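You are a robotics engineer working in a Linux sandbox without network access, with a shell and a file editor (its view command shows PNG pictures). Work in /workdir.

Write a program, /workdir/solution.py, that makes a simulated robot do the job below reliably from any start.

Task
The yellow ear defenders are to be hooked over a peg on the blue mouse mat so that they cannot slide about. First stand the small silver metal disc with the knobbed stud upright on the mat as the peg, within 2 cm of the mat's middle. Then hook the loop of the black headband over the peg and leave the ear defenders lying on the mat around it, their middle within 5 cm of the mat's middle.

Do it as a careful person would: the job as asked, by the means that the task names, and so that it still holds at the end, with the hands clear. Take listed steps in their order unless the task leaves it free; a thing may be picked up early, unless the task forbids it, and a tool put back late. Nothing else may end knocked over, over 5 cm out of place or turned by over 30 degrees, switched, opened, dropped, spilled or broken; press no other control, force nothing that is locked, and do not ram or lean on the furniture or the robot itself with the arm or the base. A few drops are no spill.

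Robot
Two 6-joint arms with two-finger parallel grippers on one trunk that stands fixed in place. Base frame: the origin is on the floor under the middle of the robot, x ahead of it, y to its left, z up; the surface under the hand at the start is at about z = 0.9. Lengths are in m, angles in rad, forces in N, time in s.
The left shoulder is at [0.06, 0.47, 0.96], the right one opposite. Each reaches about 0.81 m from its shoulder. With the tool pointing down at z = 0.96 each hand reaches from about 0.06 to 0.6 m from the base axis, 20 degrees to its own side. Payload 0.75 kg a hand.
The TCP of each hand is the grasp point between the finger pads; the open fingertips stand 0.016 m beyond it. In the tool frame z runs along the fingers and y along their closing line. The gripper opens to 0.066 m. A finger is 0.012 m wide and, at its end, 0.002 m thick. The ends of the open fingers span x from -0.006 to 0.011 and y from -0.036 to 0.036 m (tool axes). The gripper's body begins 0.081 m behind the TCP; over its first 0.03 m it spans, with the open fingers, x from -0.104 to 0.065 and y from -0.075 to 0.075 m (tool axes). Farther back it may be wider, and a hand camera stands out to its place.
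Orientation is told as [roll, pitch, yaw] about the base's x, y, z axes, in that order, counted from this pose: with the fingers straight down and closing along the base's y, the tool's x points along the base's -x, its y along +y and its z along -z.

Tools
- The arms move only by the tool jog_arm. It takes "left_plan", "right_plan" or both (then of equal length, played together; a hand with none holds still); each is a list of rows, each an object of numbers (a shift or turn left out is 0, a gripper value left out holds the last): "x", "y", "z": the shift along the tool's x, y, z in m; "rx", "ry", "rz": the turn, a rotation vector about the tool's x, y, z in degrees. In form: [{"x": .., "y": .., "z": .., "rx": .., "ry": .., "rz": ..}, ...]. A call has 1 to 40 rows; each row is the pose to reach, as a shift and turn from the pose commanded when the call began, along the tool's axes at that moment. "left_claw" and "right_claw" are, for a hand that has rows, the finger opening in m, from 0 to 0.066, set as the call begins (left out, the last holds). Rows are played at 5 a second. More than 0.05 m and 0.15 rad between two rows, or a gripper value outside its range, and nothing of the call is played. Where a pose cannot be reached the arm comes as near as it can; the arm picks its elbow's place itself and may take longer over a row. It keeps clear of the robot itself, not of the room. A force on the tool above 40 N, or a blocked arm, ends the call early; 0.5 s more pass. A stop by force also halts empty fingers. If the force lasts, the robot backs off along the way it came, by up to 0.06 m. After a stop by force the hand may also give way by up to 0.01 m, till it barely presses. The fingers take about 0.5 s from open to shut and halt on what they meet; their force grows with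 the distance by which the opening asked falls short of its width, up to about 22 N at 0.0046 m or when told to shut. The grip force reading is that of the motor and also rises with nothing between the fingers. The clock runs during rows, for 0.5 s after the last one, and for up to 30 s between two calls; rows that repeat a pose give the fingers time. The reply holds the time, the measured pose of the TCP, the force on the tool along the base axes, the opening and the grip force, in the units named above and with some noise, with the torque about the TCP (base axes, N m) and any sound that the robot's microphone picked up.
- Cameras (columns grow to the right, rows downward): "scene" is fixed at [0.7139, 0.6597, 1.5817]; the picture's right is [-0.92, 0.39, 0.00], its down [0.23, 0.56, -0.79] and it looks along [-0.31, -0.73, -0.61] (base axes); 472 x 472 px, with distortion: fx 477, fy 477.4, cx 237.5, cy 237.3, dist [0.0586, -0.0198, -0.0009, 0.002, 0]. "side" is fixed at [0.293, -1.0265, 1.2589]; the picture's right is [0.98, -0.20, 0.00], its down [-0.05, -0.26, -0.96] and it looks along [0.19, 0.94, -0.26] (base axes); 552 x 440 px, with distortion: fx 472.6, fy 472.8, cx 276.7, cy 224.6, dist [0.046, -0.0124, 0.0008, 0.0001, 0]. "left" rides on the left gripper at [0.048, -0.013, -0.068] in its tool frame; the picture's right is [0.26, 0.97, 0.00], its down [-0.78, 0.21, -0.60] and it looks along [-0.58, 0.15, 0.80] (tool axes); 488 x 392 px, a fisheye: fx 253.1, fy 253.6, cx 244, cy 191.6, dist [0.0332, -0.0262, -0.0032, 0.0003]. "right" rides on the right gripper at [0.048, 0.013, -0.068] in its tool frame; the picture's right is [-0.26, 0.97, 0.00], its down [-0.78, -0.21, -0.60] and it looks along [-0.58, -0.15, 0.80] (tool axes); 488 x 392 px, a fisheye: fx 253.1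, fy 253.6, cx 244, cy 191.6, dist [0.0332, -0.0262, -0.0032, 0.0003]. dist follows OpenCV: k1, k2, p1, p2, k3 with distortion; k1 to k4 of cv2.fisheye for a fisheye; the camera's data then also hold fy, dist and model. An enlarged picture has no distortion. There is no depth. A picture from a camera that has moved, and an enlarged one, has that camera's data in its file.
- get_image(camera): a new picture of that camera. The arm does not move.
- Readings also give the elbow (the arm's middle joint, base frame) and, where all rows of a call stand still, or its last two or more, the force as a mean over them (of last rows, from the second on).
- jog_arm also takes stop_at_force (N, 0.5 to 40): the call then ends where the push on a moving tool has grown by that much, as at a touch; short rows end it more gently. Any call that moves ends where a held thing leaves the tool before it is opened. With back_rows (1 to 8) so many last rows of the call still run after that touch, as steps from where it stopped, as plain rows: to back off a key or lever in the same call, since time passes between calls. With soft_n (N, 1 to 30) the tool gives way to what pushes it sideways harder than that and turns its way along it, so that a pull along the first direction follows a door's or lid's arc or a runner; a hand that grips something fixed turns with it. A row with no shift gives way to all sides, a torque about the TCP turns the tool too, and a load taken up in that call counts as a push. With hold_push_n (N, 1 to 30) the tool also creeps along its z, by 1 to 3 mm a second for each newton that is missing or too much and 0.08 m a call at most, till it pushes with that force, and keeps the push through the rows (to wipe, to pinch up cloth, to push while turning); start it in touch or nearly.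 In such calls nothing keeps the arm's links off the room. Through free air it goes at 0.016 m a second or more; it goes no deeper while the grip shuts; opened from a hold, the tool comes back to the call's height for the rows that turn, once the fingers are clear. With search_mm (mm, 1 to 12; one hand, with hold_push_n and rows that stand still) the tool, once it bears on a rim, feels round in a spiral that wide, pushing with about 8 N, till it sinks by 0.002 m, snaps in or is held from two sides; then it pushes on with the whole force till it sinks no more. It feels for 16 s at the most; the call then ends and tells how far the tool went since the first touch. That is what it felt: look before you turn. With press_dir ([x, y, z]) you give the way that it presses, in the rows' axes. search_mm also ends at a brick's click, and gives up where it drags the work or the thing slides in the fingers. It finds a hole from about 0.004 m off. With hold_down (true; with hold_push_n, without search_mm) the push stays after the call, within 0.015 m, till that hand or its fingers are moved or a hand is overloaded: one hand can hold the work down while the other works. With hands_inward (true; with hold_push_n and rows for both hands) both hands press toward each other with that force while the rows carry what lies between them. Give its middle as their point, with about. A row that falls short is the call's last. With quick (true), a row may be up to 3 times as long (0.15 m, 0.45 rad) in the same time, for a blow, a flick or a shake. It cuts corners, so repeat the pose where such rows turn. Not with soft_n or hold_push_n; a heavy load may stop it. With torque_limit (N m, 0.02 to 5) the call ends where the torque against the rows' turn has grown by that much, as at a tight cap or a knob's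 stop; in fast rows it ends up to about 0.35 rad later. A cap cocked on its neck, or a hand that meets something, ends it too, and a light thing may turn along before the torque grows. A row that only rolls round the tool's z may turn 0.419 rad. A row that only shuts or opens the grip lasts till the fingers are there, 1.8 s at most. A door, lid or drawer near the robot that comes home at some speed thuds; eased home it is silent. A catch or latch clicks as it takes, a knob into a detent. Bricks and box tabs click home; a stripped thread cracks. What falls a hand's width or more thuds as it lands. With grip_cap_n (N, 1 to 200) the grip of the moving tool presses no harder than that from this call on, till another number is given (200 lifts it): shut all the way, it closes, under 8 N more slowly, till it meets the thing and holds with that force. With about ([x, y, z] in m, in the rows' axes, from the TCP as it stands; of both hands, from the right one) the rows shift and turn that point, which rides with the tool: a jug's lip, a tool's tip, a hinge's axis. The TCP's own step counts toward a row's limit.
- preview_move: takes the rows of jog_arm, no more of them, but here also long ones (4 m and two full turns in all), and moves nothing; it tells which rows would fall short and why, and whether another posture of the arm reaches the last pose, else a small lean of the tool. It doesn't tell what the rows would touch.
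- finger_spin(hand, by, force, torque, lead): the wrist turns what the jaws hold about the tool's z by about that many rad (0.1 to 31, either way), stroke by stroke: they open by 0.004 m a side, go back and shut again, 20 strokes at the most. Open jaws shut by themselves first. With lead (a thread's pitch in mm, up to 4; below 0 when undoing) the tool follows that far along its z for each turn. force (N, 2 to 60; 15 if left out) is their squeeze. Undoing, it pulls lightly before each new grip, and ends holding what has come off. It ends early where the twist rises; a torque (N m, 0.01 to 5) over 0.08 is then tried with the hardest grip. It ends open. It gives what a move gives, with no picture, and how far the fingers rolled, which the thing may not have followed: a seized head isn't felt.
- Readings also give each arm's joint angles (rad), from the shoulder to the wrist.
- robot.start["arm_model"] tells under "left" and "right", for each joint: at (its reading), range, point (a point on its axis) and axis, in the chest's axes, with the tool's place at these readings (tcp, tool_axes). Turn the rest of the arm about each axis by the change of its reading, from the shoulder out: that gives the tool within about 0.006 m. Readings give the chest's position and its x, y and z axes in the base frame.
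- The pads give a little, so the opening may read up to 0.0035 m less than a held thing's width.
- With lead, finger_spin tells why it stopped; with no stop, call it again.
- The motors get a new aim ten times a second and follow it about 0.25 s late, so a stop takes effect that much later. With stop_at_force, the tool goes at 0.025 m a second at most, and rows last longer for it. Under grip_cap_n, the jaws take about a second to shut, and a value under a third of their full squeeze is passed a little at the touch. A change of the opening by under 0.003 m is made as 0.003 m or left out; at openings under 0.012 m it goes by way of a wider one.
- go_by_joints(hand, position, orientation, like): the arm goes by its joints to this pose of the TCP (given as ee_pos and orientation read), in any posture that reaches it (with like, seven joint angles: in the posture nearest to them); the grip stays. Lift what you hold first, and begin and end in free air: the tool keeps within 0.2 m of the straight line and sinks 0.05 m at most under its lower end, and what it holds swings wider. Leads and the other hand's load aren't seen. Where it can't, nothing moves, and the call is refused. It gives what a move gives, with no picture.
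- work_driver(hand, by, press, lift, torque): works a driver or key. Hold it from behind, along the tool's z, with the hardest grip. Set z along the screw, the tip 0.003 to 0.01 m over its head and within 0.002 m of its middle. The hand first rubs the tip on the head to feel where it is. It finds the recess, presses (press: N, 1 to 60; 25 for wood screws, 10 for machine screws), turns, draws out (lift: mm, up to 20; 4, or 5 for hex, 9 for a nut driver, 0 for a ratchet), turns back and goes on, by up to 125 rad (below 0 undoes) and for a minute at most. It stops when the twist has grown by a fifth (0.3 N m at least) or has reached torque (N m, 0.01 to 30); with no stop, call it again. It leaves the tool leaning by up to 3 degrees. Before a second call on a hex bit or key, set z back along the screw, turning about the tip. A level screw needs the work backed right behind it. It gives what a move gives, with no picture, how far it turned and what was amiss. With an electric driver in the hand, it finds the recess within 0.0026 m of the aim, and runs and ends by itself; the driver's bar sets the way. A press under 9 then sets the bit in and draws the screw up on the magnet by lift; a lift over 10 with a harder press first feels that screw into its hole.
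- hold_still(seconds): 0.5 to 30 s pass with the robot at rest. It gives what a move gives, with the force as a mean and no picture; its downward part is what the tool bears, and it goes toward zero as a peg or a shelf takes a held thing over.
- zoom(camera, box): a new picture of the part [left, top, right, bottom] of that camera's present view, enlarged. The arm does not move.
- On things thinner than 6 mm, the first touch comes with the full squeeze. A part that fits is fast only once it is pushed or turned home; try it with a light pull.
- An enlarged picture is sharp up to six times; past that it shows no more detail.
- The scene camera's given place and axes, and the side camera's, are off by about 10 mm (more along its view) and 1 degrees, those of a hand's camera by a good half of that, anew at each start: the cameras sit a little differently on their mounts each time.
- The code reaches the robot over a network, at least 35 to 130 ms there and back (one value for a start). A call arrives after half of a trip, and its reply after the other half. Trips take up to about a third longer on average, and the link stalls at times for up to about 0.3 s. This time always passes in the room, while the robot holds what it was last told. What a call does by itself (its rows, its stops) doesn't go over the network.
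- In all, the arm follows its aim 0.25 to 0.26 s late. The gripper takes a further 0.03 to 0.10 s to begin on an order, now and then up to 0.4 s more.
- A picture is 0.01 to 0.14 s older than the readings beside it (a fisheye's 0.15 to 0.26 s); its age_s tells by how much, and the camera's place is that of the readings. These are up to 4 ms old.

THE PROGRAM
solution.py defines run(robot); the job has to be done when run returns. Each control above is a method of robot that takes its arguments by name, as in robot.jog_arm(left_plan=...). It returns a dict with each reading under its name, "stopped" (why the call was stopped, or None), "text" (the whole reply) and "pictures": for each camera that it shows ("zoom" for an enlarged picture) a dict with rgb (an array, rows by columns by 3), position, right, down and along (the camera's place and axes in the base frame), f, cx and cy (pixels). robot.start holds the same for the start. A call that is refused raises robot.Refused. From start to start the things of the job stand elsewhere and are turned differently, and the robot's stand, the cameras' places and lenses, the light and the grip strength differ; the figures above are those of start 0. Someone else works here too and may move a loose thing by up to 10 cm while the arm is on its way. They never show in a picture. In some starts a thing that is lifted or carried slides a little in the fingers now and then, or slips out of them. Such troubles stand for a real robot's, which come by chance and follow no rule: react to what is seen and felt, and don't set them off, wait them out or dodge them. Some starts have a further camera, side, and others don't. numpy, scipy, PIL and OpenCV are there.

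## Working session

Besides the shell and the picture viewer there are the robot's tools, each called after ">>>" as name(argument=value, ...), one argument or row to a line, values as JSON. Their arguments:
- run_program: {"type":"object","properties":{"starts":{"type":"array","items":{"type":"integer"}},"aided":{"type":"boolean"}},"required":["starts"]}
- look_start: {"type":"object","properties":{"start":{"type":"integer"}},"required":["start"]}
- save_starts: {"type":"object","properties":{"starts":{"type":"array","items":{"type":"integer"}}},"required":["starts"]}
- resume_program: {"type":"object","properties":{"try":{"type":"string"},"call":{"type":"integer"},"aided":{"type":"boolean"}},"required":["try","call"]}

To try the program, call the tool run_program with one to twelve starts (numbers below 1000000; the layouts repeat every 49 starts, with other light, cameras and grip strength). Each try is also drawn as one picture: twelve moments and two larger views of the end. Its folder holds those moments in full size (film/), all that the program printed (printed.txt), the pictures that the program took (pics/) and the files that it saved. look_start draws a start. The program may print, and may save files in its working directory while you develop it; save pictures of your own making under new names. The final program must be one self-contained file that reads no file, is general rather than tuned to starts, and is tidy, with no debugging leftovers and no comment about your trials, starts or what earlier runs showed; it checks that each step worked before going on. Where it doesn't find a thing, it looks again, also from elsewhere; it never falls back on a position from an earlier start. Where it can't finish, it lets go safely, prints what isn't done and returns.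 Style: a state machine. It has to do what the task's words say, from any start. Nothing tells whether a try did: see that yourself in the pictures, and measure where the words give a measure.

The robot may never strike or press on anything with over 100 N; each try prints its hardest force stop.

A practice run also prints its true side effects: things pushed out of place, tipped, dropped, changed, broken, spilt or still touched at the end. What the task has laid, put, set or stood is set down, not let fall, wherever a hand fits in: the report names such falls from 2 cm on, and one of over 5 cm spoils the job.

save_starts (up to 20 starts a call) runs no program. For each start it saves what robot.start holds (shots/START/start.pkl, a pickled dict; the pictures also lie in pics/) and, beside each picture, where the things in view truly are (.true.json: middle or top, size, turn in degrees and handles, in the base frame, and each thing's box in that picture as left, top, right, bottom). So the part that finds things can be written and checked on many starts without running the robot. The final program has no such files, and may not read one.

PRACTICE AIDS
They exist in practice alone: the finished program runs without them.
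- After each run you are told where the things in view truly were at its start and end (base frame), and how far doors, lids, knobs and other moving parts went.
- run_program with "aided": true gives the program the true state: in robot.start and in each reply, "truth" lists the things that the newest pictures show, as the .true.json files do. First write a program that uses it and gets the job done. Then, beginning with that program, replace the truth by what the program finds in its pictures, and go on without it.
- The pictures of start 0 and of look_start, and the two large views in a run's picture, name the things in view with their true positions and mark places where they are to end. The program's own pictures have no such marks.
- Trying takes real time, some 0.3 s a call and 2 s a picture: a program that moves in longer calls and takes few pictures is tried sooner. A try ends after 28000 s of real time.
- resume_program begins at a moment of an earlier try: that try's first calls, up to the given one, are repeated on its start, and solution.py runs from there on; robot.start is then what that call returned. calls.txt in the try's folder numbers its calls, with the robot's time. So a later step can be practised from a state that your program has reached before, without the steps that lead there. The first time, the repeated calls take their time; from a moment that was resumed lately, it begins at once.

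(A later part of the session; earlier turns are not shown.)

```bash
cd /workdir && ls -la . src dev && wc -l src/*.py && cat src/10_geometry.py src/20_models.py
```

```text
.:
total 116
drwxr-xr-x  9 agent agent  4096 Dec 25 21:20 .
drwxr-xr-x 22 root  root   4096 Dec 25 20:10 ..
drwxr-xr-x  2 agent agent  4096 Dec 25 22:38 __pycache__
drwxr-xr-x  2 agent agent  4096 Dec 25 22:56 dev
-rw-r--r--  1 agent agent   581 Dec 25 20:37 mont.py
drwxr-xr-x  2 agent agent  4096 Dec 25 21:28 pics
drwxr-xr-x 49 agent agent  4096 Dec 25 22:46 runs
drwxr-xr-x 42 agent agent  4096 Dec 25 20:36 shots
-rw-r--r--  1 agent agent 67245 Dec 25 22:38 solution.py
drwxr-xr-x  2 agent agent  4096 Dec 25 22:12 src
drwxr-xr-x  3 agent agent  4096 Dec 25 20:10 start0
-rw-r--r--  1 agent agent   668 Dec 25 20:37 summ.py
-rw-r--r--  1 agent agent  1143 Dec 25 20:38 summ2.py

dev:
total 32804
drwxr-xr-x 2 agent agent     4096 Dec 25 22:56 .
drwxr-xr-x 9 agent agent     4096 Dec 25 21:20 ..
-rw-r--r-- 1 agent agent      972 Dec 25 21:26 a5.py
-rw-r--r-- 1 agent agent     2891 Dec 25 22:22 an.py
-rwxr-xr-x 1 agent agent      158 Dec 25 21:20 build.sh
-rw-r--r-- 1 agent agent 33433222 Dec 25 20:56 cal1.pkl
-rw-r--r-- 1 agent agent     3049 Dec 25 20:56 cal1.py
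-rw-r--r-- 1 agent agent     1563 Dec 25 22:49 common.py
-rw-r--r-- 1 agent agent     1421 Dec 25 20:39 e1.py
-rw-r--r-- 1 agent agent     1736 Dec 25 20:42 e2.py
-rw-r--r-- 1 agent agent     1194 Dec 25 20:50 e3.py
-rw-r--r-- 1 agent agent     1179 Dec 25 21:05 e4.py
-rw-r--r-- 1 agent agent     1343 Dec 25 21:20 e5.py
-rw-r--r-- 1 agent agent      416 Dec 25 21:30 e6.py
-rw-r--r-- 1 agent agent     3369 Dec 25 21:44 e7.py
-rw-r--r-- 1 agent agent      303 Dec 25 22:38 e8.py
-rw-r--r-- 1 agent agent      380 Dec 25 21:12 ear.pkl
-rw-r--r-- 1 agent agent     5894 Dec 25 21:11 earfit.py
-rw-r--r-- 1 agent agent     7007 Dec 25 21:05 fing.pkl
-rw-r--r-- 1 agent agent     1058 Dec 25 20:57 fing.py
-rw-r--r-- 1 agent agent     3921 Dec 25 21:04 fing2.py
-rw-r--r-- 1 agent agent     2269 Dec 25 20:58 kin0.py
-rw-r--r-- 1 agent agent     2684 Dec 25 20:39 lib0.py
-rw-r--r-- 1 agent agent     1392 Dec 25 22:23 log.py
-rw-r--r-- 1 agent agent      853 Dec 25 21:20 rec.py
-rw-r--r-- 1 agent agent      683 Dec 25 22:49 t_bk.py
-rw-r--r-- 1 agent agent     1122 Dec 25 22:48 t_bk2.py
-rw-r--r-- 1 agent agent     2942 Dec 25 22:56 t_far.py
-rw-r--r-- 1 agent agent     2189 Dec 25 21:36 t_fixed.py
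-rw-r--r-- 1 agent agent      697 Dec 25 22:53 t_hang.py
-rw-r--r-- 1 agent agent     2226 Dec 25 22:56 t_plan.py
-rw-r--r-- 1 agent agent      863 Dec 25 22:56 t_plan2.py
-rw-r--r-- 1 agent agent      650 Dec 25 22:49 t_sv.py
-rw-r--r-- 1 agent agent     1018 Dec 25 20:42 tile.py
-rw-r--r-- 1 agent agent      167 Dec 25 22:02 v1.py
-rw-r--r-- 1 agent agent      511 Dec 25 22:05 v2.py
-rw-r--r-- 1 agent agent      817 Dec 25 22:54 v3.py

src:
total 96
drwxr-xr-x 2 agent agent  4096 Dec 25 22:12 .
drwxr-xr-x 9 agent agent  4096 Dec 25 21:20 ..
-rw-r--r-- 1 agent agent  2671 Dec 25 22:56 10_geometry.py
-rw-r--r-- 1 agent agent  4286 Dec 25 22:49 20_models.py
-rw-r--r-- 1 agent agent  8703 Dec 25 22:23 30_vision.py
-rw-r--r-- 1 agent agent  8204 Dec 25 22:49 40_search.py
-rw-r--r-- 1 agent agent  2409 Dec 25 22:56 45_room.py
-rw-r--r-- 1 agent agent 11713 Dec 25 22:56 50_arms.py
-rw-r--r-- 1 agent agent 11435 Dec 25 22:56 60_plans.py
-rw-r--r-- 1 agent agent  6202 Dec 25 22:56 70_scene.py
-rw-r--r-- 1 agent agent 13668 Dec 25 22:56 80_job.py
   99 src/10_geometry.py
   84 src/20_models.py
  175 src/30_vision.py
  150 src/40_search.py
   63 src/45_room.py
  234 src/50_arms.py
  215 src/60_plans.py
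  133 src/70_scene.py
  286 src/80_job.py
 1439 total
"""Stand the metal peg on the mouse mat, then hook the ear defenders' headband over it.

Things are found by fitting simple solid models to the pictures: coarsely with the fixed
cameras, finely with the camera of the hand that is about to act. A planner picks grips
that the arms can reach and, where no single arm reaches both ends of a carry, a place on
the bench at which the other arm takes over. A state machine runs and checks the steps.
"""
import copy
import functools
import itertools
from collections import namedtuple

import cv2
import numpy as np
from scipy.ndimage import map_coordinates
from scipy.spatial.transform import Rotation

BENCH = 0.9
DEG = np.pi / 180


# ---------------------------------------------------------------- poses (4 x 4 matrices)

def wrap(angle):
    return (angle + np.pi) % (2 * np.pi) - np.pi


def shift(x=0.0, y=0.0, z=0.0):
    x, y, z = np.broadcast_arrays(x, y, z)
    pose = np.tile(np.eye(4), x.shape + (1, 1))
    pose[..., :3, 3] = np.stack([x, y, z], -1)
    return pose


def turn(axis, angle):
    i, j = {"x": (1, 2), "y": (2, 0), "z": (0, 1)}[axis]
    pose = np.tile(np.eye(4), np.shape(angle) + (1, 1))
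    pose[..., i, i] = pose[..., j, j] = np.cos(angle)
    pose[..., j, i] = np.sin(angle)
    pose[..., i, j] = -np.sin(angle)
    return pose


def make_pose(rotation, position):
    pose = np.eye(4)
    pose[:3, :3] = rotation.as_matrix()
    pose[:3, 3] = position
    return pose


def nudge(rotvec, offset=(0.0, 0.0, 0.0)):
    return make_pose(Rotation.from_rotvec(rotvec), offset)


def inverse(pose):
    return np.linalg.inv(pose)


def apply(pose, points):
    """Points (n x 3) carried by one pose or by an array of poses."""
    return points @ np.swapaxes(pose[..., :3, :3], -1, -2) + pose[..., None, :3, 3]


def rotvec_of(pose):
    return Rotation.from_matrix(pose[:3, :3]).as_rotvec()


def lying(x, y, yaw, z=BENCH):
    return shift(x, y, z) @ turn("z", yaw)


def yaw_of(pose):
    return np.arctan2(pose[..., 1, 0], pose[..., 0, 0])


def spot(pose):
    return pose[..., :2, 3]


def gap(a, b):
    """Level distance between two poses."""
    return np.linalg.norm(spot(a) - spot(b), axis=-1)


def tipped(pose):
    """The turn about a level axis that would stand a pose upright."""
    axis = np.cross(pose[:3, 2], [0, 0, 1])
    return axis * np.arccos(np.clip(pose[2, 2], -1, 1)) / (np.linalg.norm(axis) + 1e-12)


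def turned_about(pivot, rotvec):
    return nudge(rotvec, pivot) @ shift(*-pivot)


def circle(radius, z, count=32):
    angles = np.linspace(0, 2 * np.pi, count, endpoint=False)
    return np.c_[radius * np.cos(angles), radius * np.sin(angles), np.full(count, z)]


# ---------------------------------------------------------------- shapes (lists of convex pieces)

YELLOW, BLUE, BLACK, SHADE, PLAIN = range(5)
Piece = namedtuple("Piece", "points colour part anchor flat")

MAT_HALF = np.array([0.15, 0.10])
MAT_THICKNESS = 0.004
PEG_RADIUS, PEG_HEIGHT, DISC_HEIGHT = 0.025, 0.044, 0.02
BEAKER_RADIUS, BEAKER_HEIGHT = 0.045, 0.11
BAND_RADIUS, BAND_END = 0.0545, 112 * DEG
# The ear defenders' frame lies on the bench under their middle, with y toward the band's crown.
# They rest on the cups and on the band's edge, so the band's own frame is pitched.
BAND_FRAME = shift(0, 0, 0.0327) @ turn("x", -10.2 * DEG) @ shift(0, 0.0372, 0)


def solid(points, colour, part, anchor=None, flat=False):
    points = np.asarray(points, float)
    return Piece(points, colour, part, points.mean(0) if anchor is None else np.asarray(anchor), flat)


def box(xs, ys, zs):
    return np.array([[x, y, z] for x in xs for y in ys for z in zs])


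def mat_shape():
    corners = MAT_HALF * [[1, 1], [-1, 1], [-1, -1], [1, -1]]
    border = np.vstack([np.linspace(corners[k - 1], corners[k], 30, endpoint=False) for k in range(4)])
    return [solid(np.c_[border, np.full(len(border), z)], BLUE, "mat", flat=True) for z in (0, MAT_THICKNESS)]


def peg_shape():
    def drum(part, order, *rings):
        return solid(np.vstack([circle(*ring) for ring in rings]), PLAIN, part, (0, 0, 0.005 * order))

    return [drum("disc", 0, (PEG_RADIUS, 0.0005), (PEG_RADIUS, DISC_HEIGHT - 0.001)),
            drum("face", 1, (PEG_RADIUS - 0.0008, DISC_HEIGHT)),
            drum("neck", 2, (0.005, DISC_HEIGHT), (0.005, 0.034)),
            drum("knob", 3, (0.009, 0.0345), (0.009, PEG_HEIGHT - 0.001)),
            drum("top", 4, (0.0083, PEG_HEIGHT))]


def ears_shape():
    pieces = []
    oval = circle(1.0, 0.0, 28)[:, :2] * [0.05, 0.0406]
    cups = BAND_FRAME @ shift(0, -0.0838, 0)
    cushion = [(0.0127, 0.82), (0.0176, 1.0), (0.0277, 1.0)]
    shell = [(0.0277, 1.0), (0.0364, 0.984), (0.0517, 0.863), (0.0612, 0.467)]
    for side in (-1, 1):
        for rings, colour, part, anchor in ((cushion, BLACK, "black", 0.02), (shell, YELLOW, f"shell{side}", 0.0354)):
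            points = np.vstack([np.c_[np.full(len(oval), side * x), oval * size] for x, size in rings])
            pieces.append(solid(apply(cups, points), colour, part, apply(cups, np.array([[side * anchor, 0, 0]]))[0]))
    section = np.array([(side * depth, height) for side in (-1, 1)
                        for depth, height in ((0.0018, -0.0164), (0.0035, -0.008), (0.0035, 0.008), (0.0018, 0.0164))])
    slices = []
    for angle in np.linspace(-BAND_END, BAND_END, 17):
        taper = 0.45 if np.isclose(abs(angle), BAND_END) else 1.0
        radius = BAND_RADIUS + section[:, 0]
        slices.append(np.c_[0.985 * radius * np.sin(angle), 1.005 * radius * np.cos(angle), taper * section[:, 1]])
    for pair in zip(slices, slices[1:]):
        pieces.append(solid(apply(BAND_FRAME, np.vstack(pair)), BLACK, "black"))
    return pieces


def finger_shape(opening):
    tip = np.vstack([box((-0.0023, 0.0073), (0, 0.002), (0.0183,)),
                     [[0.019, 0, -0.03], [0.018, 0.026, -0.033], [-0.021, 0, -0.035], [-0.01, 0.03, -0.035]]])
    knuckle = np.vstack([box((-0.021, 0.024), (0, 0.033), (-0.035,)), box((-0.033, 0.026), (0, 0.035), (-0.066,))])
    return [solid((points + [0, opening / 2, 0]) * [1, side, 1], BLACK, "hand")
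            for side in (-1, 1) for points in (tip, knuckle)]


MAT, PEG, EARS = mat_shape(), peg_shape(), ears_shape()
BEAKER = [solid(circle(BEAKER_RADIUS - 0.003, BEAKER_HEIGHT), SHADE, "mouth")]
# In the tool frame: the gripper's body, and the brackets that stand out from it.
HAND_BOXES = [((-0.035, 0.035), (-0.075, 0.075), (-0.115, -0.068)),
              ((-0.04, 0.04), (-0.04, 0.04), (-0.22, -0.115)),
              ((0.035, 0.065), (-0.028, 0.028), (-0.095, -0.06)),
              ((-0.104, -0.035), (-0.028, 0.028), (-0.14, -0.088))]
# The fingertips' outline as the hand's camera sees it: x, distance from the pad, z.
TIP_LINES = np.array([[[0.0142, 0.0187, -0.018], [0.0073, 0.002, 0.0183]],
                      [[0.0073, 0.0, 0.0183], [-0.0023, 0.0, 0.0183]],
                      [[-0.0023, 0.0, 0.0183], [-0.0153, 0.0036, -0.018]]])
```

```bash
cd /workdir && cat src/30_vision.py src/40_search.py
```

```text
# ---------------------------------------------------------------- pictures

def ramp(value, low, high):
    return np.clip((value - low) / (high - low), 0.0, 1.0)


def sample(image, uv):
    return map_coordinates(image, [uv[..., 1], uv[..., 0]], order=1, mode="nearest")


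def look_up(image, uv, outside=0):
    column, row = np.moveaxis(np.rint(uv).astype(int), -1, 0)
    height, width = image.shape
    inside = (column >= 0) & (column < width) & (row >= 0) & (row < height)
    return np.where(inside, image[row.clip(0, height - 1), column.clip(0, width - 1)], outside)


class View:
    """A picture with its camera, a map per colour and a mask of what the robot hides."""

    def __init__(self, picture):
        axes = np.array([picture[name] for name in ("right", "down", "along")]).T
        self.pose = make_pose(Rotation.from_matrix(axes), picture["position"])
        self.focal = np.array([picture["f"], picture.get("fy", picture["f"])])
        self.centre = np.array([picture["cx"], picture["cy"]])
        self.dist = np.asarray(picture.get("dist", np.zeros(5)), float)
        self.fisheye = picture.get("model") == "fisheye"
        rgb = cv2.GaussianBlur(np.asarray(picture["rgb"], np.float32), (0, 0), 0.7)
        self.size = rgb.shape[:2]
        red, green, blue = np.moveaxis(rgb / self.bench_colour(rgb), -1, 0)
        peak = np.maximum(np.maximum(red, green), blue)
        self.maps = {
            YELLOW: ramp((np.minimum(red, green) - blue) / (peak + 0.08), 0.12, 0.36) * ramp(peak, 0.15, 0.3),
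            BLUE: ramp((blue - red) / (blue + 0.08), 0.18, 0.48) * ramp(blue, 0.15, 0.3),
            BLACK: 1 - ramp(peak, 0.25, 0.6),
            PLAIN: np.log(0.6 * red + 0.4 * green + 0.15),
        }
        self.maps[SHADE] = -2.5 * self.maps[PLAIN]
        self.maps[BLACK] *= 1 - np.maximum(self.maps[YELLOW], self.maps[BLUE])
        self.levelled = False
        self.hidden = np.zeros(self.size, np.uint8)
        if self.fisheye:
            rows, columns = np.indices(self.size)
            self.hidden[np.hypot(columns - self.centre[0], rows - self.centre[1]) > 0.99 * self.focal[0]] = 1

    @staticmethod
    def bench_colour(rgb):
        pixels = rgb[::3, ::3].reshape(-1, 3)
        pale = pixels[pixels.min(1) > 0.62 * pixels.max(1)]
        level = pale.sum(1)
        return np.median(pale[level >= 0.72 * np.percentile(level, 95)], 0) + 1.0

    def pixels(self, points, pose=None):
        """Picture places of points given in the base frame, or in the frame of pose."""
        local = inverse(self.pose) if pose is None else inverse(self.pose) @ pose
        x, y, z = np.moveaxis(points @ local[:3, :3].T + local[:3, 3], -1, 0)
        k = self.dist
        if self.fisheye:
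            radius = np.hypot(x, y) + 1e-12
            angle = np.arctan2(radius, z)
            s = np.minimum(angle, 1.25) ** 2
            scale = angle * (1 + s * (k[0] + s * (k[1] + s * (k[2] + s * k[3])))) / radius
            u, v = x * scale, y * scale
        else:
            x, y = x / np.maximum(z, 0.03), y / np.maximum(z, 0.03)
            s = np.minimum(x * x + y * y, 1.0)
            scale = 1 + s * (k[0] + s * (k[1] + s * k[4]))
            u = x * scale + 2 * k[2] * x * y + k[3] * (s + 2 * x * x)
            v = y * scale + 2 * k[3] * x * y + k[2] * (s + 2 * y * y)
        return np.stack([u, v], -1) * self.focal + self.centre

    def level(self, correction):
        self.pose, self.levelled = correction @ self.pose, True

    def shows(self, uv):
        return look_up(self.hidden, uv, outside=1) == 0

    def scale_at(self, point):
        """Pixels per metre at a point."""
        return self.focal[0] / np.linalg.norm(point - self.pose[:3, 3])

    def hide(self, shape, pose, margin=3):
        mask = (draw(self, shape, pose)[0] > 0).astype(np.uint8)
        self.hidden |= cv2.dilate(mask, np.ones((2 * margin + 1, 2 * margin + 1), np.uint8))


# ---------------------------------------------------------------- fitting models to pictures

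Edges = namedtuple("Edges", "points normals colours")
Fit = namedtuple("Fit", "values covariance score count")


def draw(view, shape, pose):
    """Paints the pieces far to near; gives their numbers per pixel and their rims in that order."""
    eye = (inverse(pose) @ view.pose)[:3, 3]
    numbers = np.zeros(view.size, np.uint8)
    rims = []
    for piece in sorted(shape, key=lambda piece: -np.linalg.norm(piece.anchor - eye)):
        uv = view.pixels(piece.points, pose).clip(-2e4, 2e4)
        rim = slice(None) if piece.flat else cv2.convexHull(uv.astype(np.float32), returnPoints=False)[:, 0]
        rims.append((piece, piece.points[rim], uv[rim]))
        cv2.fillPoly(numbers, [np.rint(uv[rim] * 16).astype(np.int32)], len(rims), shift=4)
    return numbers, rims


def outline(view, shape, pose, spacing=2.5, masked=True):
    """Points along the edges that a shape should show in a picture."""
    numbers, rims = draw(view, shape, pose)
    parts = np.array([""] + [piece.part for piece, _, _ in rims])
    found = []
    for number, (piece, points, uv) in enumerate(rims, 1):
        steps = np.roll(uv, -1, 0) - uv
        lengths = np.linalg.norm(steps, axis=1) + 1e-9
        ends = np.cumsum(lengths)
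        along = np.arange(spacing / 2, ends[-1], max(spacing, ends[-1] / 600))
        k = np.searchsorted(ends, along)
        share = (1 - (ends[k] - along) / lengths[k])[:, None]
        winding = np.sign(np.sum(uv[:, 0] * steps[:, 1] - uv[:, 1] * steps[:, 0]))
        normals = winding * steps[k, ::-1] * [1, -1] / lengths[k, None]
        at = uv[k] + share * steps[k]
        beyond = look_up(numbers, at + 1.8 * normals)
        seen = (look_up(numbers, at - normals) == number) & (beyond < number) & (parts[beyond] != piece.part)
        if masked:
            seen &= view.shows(at + 2 * normals) & view.shows(at - 2 * normals)
        places = points[k] + share * (np.roll(points, -1, 0) - points)[k]
        found.append((places[seen], normals[seen], np.full(seen.sum(), piece.colour)))
    return Edges(*(np.concatenate(column) for column in zip(*found)))


def find_edges(view, uv, edges, reach):
    """For each edge point, how far along its normal the picture has such an edge, and how clearly."""
    steps = np.arange(-reach - 1, reach + 1.1, 0.5)
    line = uv[:, None] + steps[:, None] * edges.normals[:, None]
    fall = np.zeros((len(uv), len(steps) - 4))
    for colour in np.unique(edges.colours):
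        chosen = edges.colours == colour
        profile = sample(view.maps[colour], line[chosen])
        drop = profile[:, :-4] - profile[:, 4:]
        fall[chosen] = np.abs(drop) / 0.07 if colour == PLAIN else drop / 0.25
    steps = steps[2:-2]
    fall *= view.shows(line[:, 2:-2])
    peak = (fall[:, 1:-1] >= fall[:, :-2]) & (fall[:, 1:-1] > fall[:, 2:])
    merit = np.tanh(fall[:, 1:-1] / 2) * (1 - 0.6 * (steps[1:-1] / reach) ** 2) * peak
    best, rows = merit.argmax(1) + 1, np.arange(len(uv))
    before, here, after = (fall[rows, best + k] for k in (-1, 0, 1))
    fraction = np.clip(0.5 * (before - after) / np.minimum(before - 2 * here + after, -1e-6), -0.5, 0.5)
    return steps[best] + 0.5 * fraction, ramp(here, 0.3, 1.0) * (merit.max(1) > 0)


def align(view, edges_at, place, start, mean, covariance, reaches):
    """Finds the values for which the edges, posed by place(values), lie on the picture's edges.

    mean and covariance tell what is known beforehand; the score is the share of edges met.
    """
    values, prior = np.array(start, float), np.linalg.inv(covariance)
    for reach in reaches:
        edges = edges_at(place(values))
        if len(edges.points) < 12:
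            return Fit(values, covariance, 0.0, 0)
        uv = view.pixels(edges.points, place(values))
        offsets, clarity = find_edges(view, uv, edges, reach)
        slopes = np.stack([((view.pixels(edges.points, place(values + step)) - uv) * edges.normals).sum(1)
                           for step in 1e-5 * np.eye(len(values))], 1) / 1e-5
        change = np.zeros(len(values))
        for tolerance in reach * np.array([0.8, 0.5, 0.3, 0.2]):
            misses = offsets - slopes @ change
            weights = clarity / (1 + (misses / max(tolerance, 0.6)) ** 2) ** 2 / max(1.5, 0.6 * reach) ** 2
            normal = slopes.T @ (weights[:, None] * slopes) + prior
            change = np.linalg.solve(normal, slopes.T @ (weights * offsets) + prior @ (mean - values))
        values = values + change
    limit = max(1.3, 0.0012 * view.scale_at(apply(place(values), edges.points).mean(0)))
    met = clarity * (np.abs(offsets - slopes @ change) < limit)
    return Fit(values, np.linalg.inv(normal), float(met.mean()), len(met))


# ---------------------------------------------------------------- finding things without a first guess

WORK_AREA = ((0.18, 0.86), (-0.55, 0.7))


def bench_grid(step, area=WORK_AREA):
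    (x0, x1), (y0, y1) = area
    xs, ys = np.meshgrid(np.arange(x0, x1, step), np.arange(y0, y1, step), indexing="ij")
    return np.stack([xs, ys, np.full(xs.shape, BENCH)], -1)


def colour_patches(view, colour, height, least, step=0.005):
    """The patches of a colour on a level plane, largest first, each as its points."""
    grid = bench_grid(step) + [0, 0, height]
    uv = view.pixels(grid)
    mask = ((look_up(view.maps[colour], uv) > 0.6) & view.shows(uv)).astype(np.uint8)
    mask = cv2.morphologyEx(mask, cv2.MORPH_OPEN, np.ones((2, 2), np.uint8))
    count, labels = cv2.connectedComponents(cv2.dilate(mask, np.ones((13, 13), np.uint8)) if colour == YELLOW else mask)
    patches = [grid[(labels == k) & (mask > 0)][:, :2] for k in range(1, count)]
    return sorted((p for p in patches if len(p) * step ** 2 > least), key=len, reverse=True)


def guess_mat(view):
    """Poses at which a blue patch of about the mat's size lies."""
    guesses = []
    for patch in colour_patches(view, BLUE, MAT_THICKNESS, 0.015)[:4]:
        middle, sides, angle = cv2.minAreaRect(patch.astype(np.float32))
        for quarter in (0, 1):
            slack = MAT_HALF - np.roll(sides, quarter) / 2
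            if slack.min() < -0.025:
                continue
            ways = [(0,) if s < 0.012 else (-s, s) for s in slack]
            base = lying(*middle, (angle + 90 * quarter) * DEG)
            guesses += [base @ shift(dx, dy) for dx in ways[0] for dy in ways[1]]
    return guesses


def paint(view, shape, pose):
    """Which colour each pixel should have; -1 beside the shape."""
    numbers, rims = draw(view, shape, pose)
    return np.array([-1] + [piece.colour for piece, _, _ in rims], np.int8)[numbers]


def guess_ears(view):
    """The poses at which the ear defenders best explain a yellow patch and the black next to it."""
    guesses = []
    for patch in colour_patches(view, YELLOW, 0.05, 0.001)[:2]:
        middle = np.r_[patch.mean(0), BENCH + 0.05]
        around = view.pixels(np.vstack([middle + circle(0.2, z) for z in (-0.05, 0.04)]))
        low = np.clip(around.min(0), 0, np.array(view.size[::-1]) - 2).astype(int)
        window = np.s_[low[1]:max(int(around[:, 1].max()), low[1] + 2), low[0]:max(int(around[:, 0].max()), low[0] + 2)]
        shown = view.hidden[window] == 0
        merits = {YELLOW: (2.0 * view.maps[YELLOW][window] - 0.8) * shown,
                  BLACK: (view.maps[BLACK][window] - 0.6) * shown}
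        span = max(2, int(0.045 * view.scale_at(middle)))
        level = view.pixels(middle + [[0.01, 0, 0], [0, 0.01, 0]]) - view.pixels(middle)
        for yaw in np.arange(0, 360, 15) * DEG:
            pose = lying(*middle[:2], yaw) @ shift(0, 0.045)
            colours = paint(view, EARS, pose)[window]
            total = sum(cv2.matchTemplate(np.pad(merit.astype(np.float32), span), (colours == colour).astype(np.float32),
                                          cv2.TM_CCORR) for colour, merit in merits.items())
            _, merit, _, corner = cv2.minMaxLoc(total)
            move = 0.01 * np.linalg.solve(level.T, np.array(corner, float) - span)
            guesses.append((merit, shift(*move) @ pose))
    return [pose for _, pose in sorted(guesses, key=lambda guess: -guess[0])[:4]]


def guess_round(view, shape, area, floor, count):
    """The places in an area where the edges of an upright round shape are best met."""
    step = max(0.003, 1.6 / view.scale_at(np.r_[np.mean(area, axis=1), BENCH]))
    grid = bench_grid(step, area)
    grid[..., 2] = floor(grid)
    blur = cv2.GaussianBlur(view.maps[PLAIN], (0, 0), 0.8)
    slope = [cv2.Sobel(blur, cv2.CV_32F, *order) / 8 for order in ((1, 0), (0, 1))]
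    merits = np.zeros(grid.shape[:2], np.float32)
    eye = view.pose[:3, 3]
    block = max(4, int(0.12 * (eye[2] - BENCH) / step))
    for i in range(0, grid.shape[0], block):
        for j in range(0, grid.shape[1], block):
            places = grid[i:i + block, j:j + block]
            middle = places.mean((0, 1))
            if not view.shows(view.pixels(places + [0, 0, 0.02])).any():
                continue
            edges = outline(view, shape, shift(*middle), max(2.0, 0.008 * view.scale_at(middle)), masked=False)
            if len(edges.points) < 12:
                continue
            uv = view.pixels(places[..., None, :] + edges.points)
            du, dv = (look_up(part, uv) for part in slope)
            across = du * edges.normals[:, 0] + dv * edges.normals[:, 1]
            across = np.where(edges.colours == PLAIN, np.abs(across), across)
            along = np.abs(du * edges.normals[:, 1] - dv * edges.normals[:, 0])
            seen = view.shows(uv)
            met = np.clip((across - 1.5 * along) / (np.abs(across) + along + 0.012), -0.3, 1.0) * seen
            merits[i:i + block, j:j + block] = met.sum(-1) / np.maximum(seen.sum(-1), 0.6 * len(edges.points))
    peaks = (merits == cv2.dilate(merits, np.ones((9, 9), np.uint8))) & (merits > 0.12)
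    order = np.argsort(-merits[peaks])[:count]
    return [shift(*place) for place in grid[peaks][order]]


def find_mount(view, tool, opening):
    """The hand camera's true pose in the tool frame, from where it sees the two fingertips."""
    shares = np.linspace(0.12, 0.88, 12)[:, None, None]
    lines = (TIP_LINES[:, 0] + shares * (TIP_LINES[:, 1] - TIP_LINES[:, 0]) + [0, opening / 2, 0]).reshape(-1, 3)
    onward = np.tile(TIP_LINES[:, 1] - TIP_LINES[:, 0], (len(shares), 1)) * 0.01
    sides = np.repeat([-1, 1], len(lines))[:, None]
    mirror = np.c_[np.ones(len(sides)), sides, np.ones(len(sides))]
    points, onward = np.tile(lines, (2, 1)) * mirror, np.tile(onward, (2, 1)) * mirror
    heading = view.pixels(points + onward, tool) - view.pixels(points, tool)
    normals = sides * heading[:, ::-1] * [-1, 1] / np.linalg.norm(heading, axis=1, keepdims=True)
    edges = Edges(points, normals, np.full(len(points), SHADE))
    told = inverse(tool) @ view.pose

    def place(values):
        return view.pose @ nudge(values[:3], values[3:]) @ inverse(told)

    aside = np.arange(-0.016, 0.0161, 0.001)
    moves = np.stack(np.meshgrid(aside, aside, np.arange(-0.027, 0.03, 0.003)), -1).reshape(-1, 3)
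    uv = view.pixels(points[::2] + (moves @ told[:3, :3].T)[:, None], tool)
    light = view.maps[PLAIN]
    contrast = np.clip(look_up(light, uv + 3 * normals[::2]) - look_up(light, uv - 3 * normals[::2]), -0.3, 1.0)
    spread = np.diag([0.007] * 3 + [0.005, 0.005, 0.009]) ** 2
    fit = align(view, lambda pose: edges, place, np.r_[0, 0, 0, moves[contrast.mean(1).argmax()]],
                np.zeros(6), spread, (5, 4, 3, 3))
    return told @ inverse(nudge(fit.values[:3], fit.values[3:])), fit.score


def fit_lying(view, shape, guess, pivot, doubt, reaches):
    """Fits a thing that lies level, together with the camera's errors in aim (about pivot) and height.

    doubt is the covariance of x, y, yaw, the three errors in aim and the one in height.
    Gives the thing's pose, the correction of the camera's pose and the fit.
    """
    def thing(values):
        return shift(*values[:2]) @ guess @ turn("z", values[2])

    def correction(values):
        return nudge(values[3:6], pivot + [0, 0, values[6]]) @ shift(*-pivot)

    fit = align(view, lambda pose: outline(view, shape, pose), lambda values: inverse(correction(values)) @ thing(values),
                np.zeros(7), np.zeros(7), doubt, reaches)
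    return thing(fit.values), correction(fit.values), fit


def looks_into(view, beaker):
    """Whether the camera looks steeply into a mouth there that is darker than what lies around it."""
    x, y, z = view.pose[:3, 3] - beaker[:3, 3] - [0, 0, BEAKER_HEIGHT]
    inner, outer = (view.pixels(circle(share * BEAKER_RADIUS, BEAKER_HEIGHT), beaker) for share in (0.6, 1.25))
    seen = view.shows(inner) & view.shows(outer)
    steps = look_up(view.maps[PLAIN], outer) - look_up(view.maps[PLAIN], inner)
    return np.hypot(x, y) < 1.5 * z and seen.sum() > 8 and np.percentile(steps[seen], 25) > 0.15
```

```bash
cd /workdir && cat src/45_room.py src/50_arms.py
```

```text
# ---------------------------------------------------------------- room around things

@functools.lru_cache(maxsize=None)
def hand_points(opening):
    """Points on the outside of a hand, in the tool frame."""
    points = []
    for piece in finger_shape(opening)[::2]:
        points += [np.linspace(piece.points[tip], piece.points[root], 5) for tip, root in ((0, 6), (1, 7), (2, 4), (3, 5))]
    points += [piece.points[4:] for piece in finger_shape(opening)[1::2]]
    for xs, ys, zs in HAND_BOXES:
        points.append(box(np.linspace(*xs, 3), np.linspace(*ys, 5 if ys[1] > 0.05 else 2), zs))
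    return np.vstack(points)


def off_drum(points, radius, height):
    beside, above = np.hypot(points[..., 0], points[..., 1]) - radius, points[..., 2] - height
    return np.where((beside > 0) & (above > 0), np.hypot(beside, above), np.maximum(beside, above))


def off_peg(points):
    return np.minimum(off_drum(points, PEG_RADIUS, DISC_HEIGHT), off_drum(points, 0.011, PEG_HEIGHT))


def off_beaker(points):
    return off_drum(points, BEAKER_RADIUS + 0.02, BEAKER_HEIGHT + 0.01)


def off_cups(points):
    x, y, z = np.moveaxis(points - [0, -0.046, 0.045], -1, 0)
    size = ((x / 0.063) ** 4 + ((y / 0.05) ** 2 + (z / 0.04) ** 2) ** 2) ** 0.25 + 1e-9
    return np.sqrt(x * x + y * y + z * z) * (1 - 1 / size)


def off_ears(points):
    x, y, z = np.moveaxis(points - [0, 0.037, 0], -1, 0)
    return np.minimum(off_cups(points), np.maximum(np.abs(np.hypot(x, y) - BAND_RADIUS) - 0.005, z - 0.047)) - 0.008


DISTANCES = {"peg": off_peg, "beaker": off_beaker, "ears": off_ears}


def without(things, name):
    return {other: pose for other, pose in things.items() if other != name}


def clearance(points, things):
    """The least distance of each set of points (... x n x 3) from the things that stand up from the bench."""
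    least = np.full(points.shape[:-2], 1.0)
    for name in DISTANCES.keys() & things.keys():
        least = np.minimum(least, DISTANCES[name](apply(inverse(things[name]), points)).min(-1))
    return least


def mat_overhang(mat, points):
    """How far points lie beyond the mat's edge; below zero on it."""
    return (np.abs(apply(inverse(mat), points)[..., :2]) - MAT_HALF).max(-1)


def floor_under(things, points):
    on_mat = mat_overhang(things["mat"], points) < 0 if "mat" in things else np.zeros(points.shape[:-1])
    return BENCH + MAT_THICKNESS * on_mat


# ---------------------------------------------------------------- the arms

SHOULDERS = {"left": np.array([0.06, 0.47, 0.96]), "right": np.array([0.06, -0.47, 0.96])}
UPPER_ARM, FOREARM, HAND_LENGTH = np.array([0.0595, 0.0, 0.3]), 0.3, 0.2
UPPER_LENGTH, UPPER_BEND = np.linalg.norm(UPPER_ARM), np.arctan2(UPPER_ARM[0], UPPER_ARM[2])
# The joint ranges that are used: inside the real ones, and off the stretched elbow and wrist.
JOINT_LOW = np.array([-2.0, -1.2, 0.52, -1.8, 0.3, -2.88])
JOINT_HIGH = np.array([2.0, 1.16, 2.7, 1.8, 2.08, 2.88])
COMMAND_LOW = np.array([-3.0, -1.8, 0.33, -3.0, 0.1, -3.04])
COMMAND_HIGH = np.array([3.0, 1.215, 3.0, 3.0, 2.19, 3.04])
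TRIM_GAIN = np.array([0.5, 0.8, 0.6, 0.3, 0.3, 0.3])
WIDE_OPEN = 0.066


def link_poses(side, joints):
    """The poses of the elbow, the wrist and the tool."""
    q = np.moveaxis(joints, -1, 0)
    elbow = shift(*SHOULDERS[side]) @ turn("z", q[0]) @ turn("y", q[1]) @ shift(*UPPER_ARM) @ turn("y", q[2])
    wrist = elbow @ shift(z=FOREARM) @ turn("z", q[3]) @ turn("y", q[4])
    return elbow, wrist, wrist @ shift(z=HAND_LENGTH) @ turn("z", q[5])


def joints_for(side, tool):
    """The joint angles for tool poses; out of reach, the elbow comes out stretched."""
    x, y, z = np.moveaxis(tool[..., :3, 3] - HAND_LENGTH * tool[..., :3, 2] - SHOULDERS[side], -1, 0)
    cosine = (x * x + y * y + z * z - UPPER_LENGTH ** 2 - FOREARM ** 2) / (2 * UPPER_LENGTH * FOREARM)
    fold = np.arccos(cosine.clip(-1, 1))
    swing = np.arctan2(y, x)
    lift = (np.arctan2(np.hypot(x, y), z) - UPPER_BEND
            - np.arctan2(FOREARM * np.sin(fold), UPPER_LENGTH + FOREARM * np.cos(fold)))
    elbow = fold + UPPER_BEND
    wrist = turn("y", -lift - elbow) @ turn("z", -swing) @ tool
    return np.stack([swing, lift, elbow, np.arctan2(wrist[..., 1, 2], wrist[..., 0, 2]),
                     np.arccos(wrist[..., 2, 2].clip(-1, 1)), np.arctan2(wrist[..., 2, 1], -wrist[..., 2, 0])], -1)


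def slack(joints):
    """How far the joint that is nearest to an end of its range lies inside it."""
    return np.minimum(joints - JOINT_LOW, JOINT_HIGH - joints).min(-1)


def joint_lag(side, joints, rising):
    """By how much sag and friction keep each joint off its command, as it rises or falls."""
    reach = np.linalg.norm(spot(link_poses(side, joints)[2]) - SHOULDERS[side][:2])
    return np.where(rising, [-0.003, 0.014 * reach, 0.001, 0, 0, 0], [0.003, 0.085 * reach, 0.014, 0, 0, 0])


def straight(start, end, step=0.02, angle=0.1):
    """Poses along a straight line, turning the short way."""
    rotvec = rotvec_of(inverse(start) @ end)
    offset = end[:3, 3] - start[:3, 3]
    count = int(max(np.linalg.norm(offset) / step, np.linalg.norm(rotvec) / angle)) + 1
    return np.array([shift(*share * offset) @ start @ nudge(share * rotvec) for share in np.arange(1, count + 1) / count])


def by_joints(side, start, end):
    """Joint angles from start to end, in steps that the arm takes in one row."""
    moved = np.linalg.norm(np.diff(link_poses(side, np.linspace(start, end, 9))[2][:, :3, 3], axis=0), axis=1).sum()
    return np.linspace(start, end, int(max(moved / 0.035, np.abs(end - start).max() / 0.11)) + 2)


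class Setback(Exception):
    """A step did not go as planned."""


class Arm:
    """One arm. Poses given to it are true ones: it allows for what its camera has shown of its errors."""

    def __init__(self, robot, readings, side):
        self.robot, self.readings, self.side = robot, readings, side
        self.aim = self.reading
        self.trim = np.zeros(6)
        self.rising = np.ones(6, bool)
        self.tilt = np.zeros(3)
        self.tilt_doubt = 0.07
        self.rise = 0.0
        self.told_mount = self.mount = None
        self.mount_score = -1.0

    @property
    def reading(self):
        rotation = Rotation.from_euler("xyz", self.readings[self.side + "_orientation"])
        return make_pose(rotation, self.readings[self.side + "_ee_pos"]) @ turn("y", np.pi)

    @property
    def opening(self):
        return self.readings[self.side + "_grip_width"]

    @property
    def pose(self):
        return self.true_pose(self.reading)

    def roll(self, tool):
        return turn("z", joints_for(self.side, tool)[..., 5])

    def true_pose(self, reading):
        """The hand's error in aim arises before the last joint, so it does not roll with the tool."""
        roll = self.roll(reading)
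        return shift(z=self.rise) @ reading @ inverse(roll) @ nudge(self.tilt) @ roll

    def joints(self, pose):
        """The joint angles that read when the tool truly has this pose."""
        roll = self.roll(pose)
        return joints_for(self.side, shift(z=-self.rise) @ pose @ inverse(roll) @ nudge(-self.tilt) @ roll)

    def correct(self, correction):
        """Takes in how the hand's true pose differs from the believed one."""
        pose, roll = correction @ self.pose, self.roll(self.reading)
        self.tilt = rotvec_of(roll @ inverse(self.reading) @ pose @ inverse(roll))
        self.rise = pose[2, 3] - self.reading[2, 3]
        self.tilt_doubt = 0.025

    def eased(self, pose):
        """The pose, leaned a little toward the shoulder where the elbow would else be stretched."""
        axis = np.cross(SHOULDERS[self.side] - pose[:3, 3], pose[:3, 2])
        for angle in np.arange(0, 12, 0.5) * DEG:
            leaned = turned_about(pose[:3, 3], angle * axis / np.linalg.norm(axis)) @ pose
            if self.joints(leaned)[2] > JOINT_LOW[2] - 0.03:
                return leaned
        return pose

    def outside(self, tools, opening):
        """Points on the hand and under the forearm, for each of the tool's poses."""
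        elbow, wrist, _ = link_poses(self.side, self.joints(tools))
        forearm = np.linspace(wrist[..., :3, 3], elbow[..., :3, 3], 6, axis=-2) - [0, 0, 0.035]
        return np.concatenate([apply(tools, hand_points(opening)), forearm], -2)

    def shape(self):
        """The room that the arm takes up, in the base frame."""
        elbow, wrist, _ = link_poses(self.side, joints_for(self.side, self.reading))
        ends = [SHOULDERS[self.side] - [0, 0, 0.05], elbow[:3, 3], wrist[:3, 3]]
        around = box(*[(-0.04, 0.04)] * 3)
        pieces = [np.vstack([a + around, b + around]) for a, b in zip(ends, ends[1:])]
        pieces += [apply(self.pose, box(*sides)) for sides in HAND_BOXES]
        pieces += [apply(self.pose, piece.points) for piece in finger_shape(self.opening)]
        return [solid(points, BLACK, "arm") for points in pieces]

    def call(self, name, **arguments):
        reply = getattr(self.robot, name)(**arguments)
        self.readings.update(reply)
        return reply

    def play(self, aims, opening=None, **options):
        """Sends commanded poses as rows. Gives why they were stopped, if they were."""
        claw = {} if opening is None else {self.side + "_claw": float(opening)}
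        for first in range(0, len(aims), 40):
            batch = aims[first:first + 40]
            rows = [dict(zip(("x", "y", "z", "rx", "ry", "rz"), map(float, np.r_[step[:3, 3], rotvec_of(step) / DEG])))
                    for step in inverse(self.aim) @ batch]
            stopped = self.call("jog_arm", **{self.side + "_plan": rows}, **claw, **options)["stopped"]
            self.aim = self.reading if stopped else batch[-1]
            if stopped:
                self.trim[:] = 0
                return stopped
        return None

    def drive(self, path, opening=None, touching=False):
        """Moves through joint angles, leading each joint's command by its lag."""
        last = start = joints_for(self.side, self.reading)
        if slack(path).min() < min(slack(start), 0) - 0.13:
            raise Setback(f"the {self.side} arm does not reach there")
        aims = [self.aim]
        for joints in path:
            moving = np.abs(joints - last) > 0.002
            self.rising = np.where(moving, joints > last, self.rising)
            last = np.where(moving, joints, last)
            command = (joints - joint_lag(self.side, joints, self.rising) - self.trim).clip(COMMAND_LOW, COMMAND_HIGH)
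            aims.extend(straight(aims[-1], link_poses(self.side, command)[2], 0.048, 0.145))
        stopped = self.play(np.array(aims[1:] + aims[-1:]), opening)
        if stopped:
            raise Setback(stopped)
        if not touching:
            reached = joints_for(self.side, self.reading)
            misses = (reached - path[-1]) * (np.abs(path[-1] - start) > 0.002)
            self.trim = (self.trim + TRIM_GAIN * misses).clip(-0.03, 0.03)

    def follow(self, poses, opening=None, touching=False):
        self.drive(self.joints(np.array([self.eased(pose) for pose in poses])), opening, touching)

    def move(self, pose, opening=None, step=0.02, within=0.003):
        """Goes straight to a pose, and corrects what is left of the way."""
        self.follow(straight(self.pose, pose, step), opening)
        for _ in range(3):
            if np.linalg.norm(self.pose[:3, 3] - pose[:3, 3]) < within:
                break
            self.follow(pose[None])

    def travel(self, pose, things, opening=WIDE_OPEN):
        """Takes the empty hand to a pose by its joints, raising the arm where something is in the way."""
        path = by_joints(self.side, joints_for(self.side, self.reading), self.joints(self.eased(pose)))
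        raises = np.arange(0, 0.6, 0.04)
        tools = self.true_pose(link_poses(self.side, path[:, None] - raises[:, None] * np.eye(6)[1])[2])
        points = self.outside(tools, WIDE_OPEN)
        room = np.minimum(clearance(points, things), points[..., 2].min(-1) - BENCH - 0.02)
        needed = raises[np.argmax((room > 0.035) | (raises == raises[-1]), axis=1)]
        needed = (needed - 0.04 * np.abs(np.subtract.outer(*[np.arange(len(path))] * 2))).max(1)
        raised = path - needed[:, None] * np.eye(6)[1]
        self.drive(np.vstack([by_joints(self.side, path[0], raised[0])[1:], raised[1:],
                              by_joints(self.side, raised[-1], path[-1])[1:]]), opening)

    def set_opening(self, opening, rows=4, **options):
        self.play(np.array([self.aim] * rows), opening, **options)

    def take_view(self):
        """A picture from the hand's camera, posed as truly as is known, with the fingers masked."""
        view = View(self.call("get_image", camera=self.side)["pictures"][self.side])
        if self.told_mount is None:
            self.told_mount = inverse(self.reading) @ view.pose
        reading = view.pose @ inverse(self.told_mount)
        if self.mount is None or self.opening > 0.06:
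            mount, score = find_mount(view, reading, self.opening)
            if score > self.mount_score:
                self.mount, self.mount_score = mount, score
        view.pose = self.true_pose(reading) @ self.mount
        view.hide(finger_shape(self.opening), self.true_pose(reading))
        return view

    def tool_in(self, view):
        """Where the tool was when a picture was taken."""
        return view.pose @ inverse(self.mount)


def pointing(side, place, lean, roll=0.0):
    """The tool at a place, its fingers leaning away from the shoulder and its camera on the shoulder's side."""
    bearing = np.arctan2(*(place[:2] - SHOULDERS[side][:2])[::-1])
    return shift(*place) @ turn("z", bearing) @ turn("y", np.pi - lean) @ turn("z", roll)


def overlooking(side, inward, reach, height, lean):
    """High over the bench with the camera on it; the place is told from the shoulder, swung inward by an angle."""
    bearing = -np.sign(SHOULDERS[side][1]) * inward
    return pointing(side, SHOULDERS[side] + [reach * np.cos(bearing), reach * np.sin(bearing), height], lean)
```

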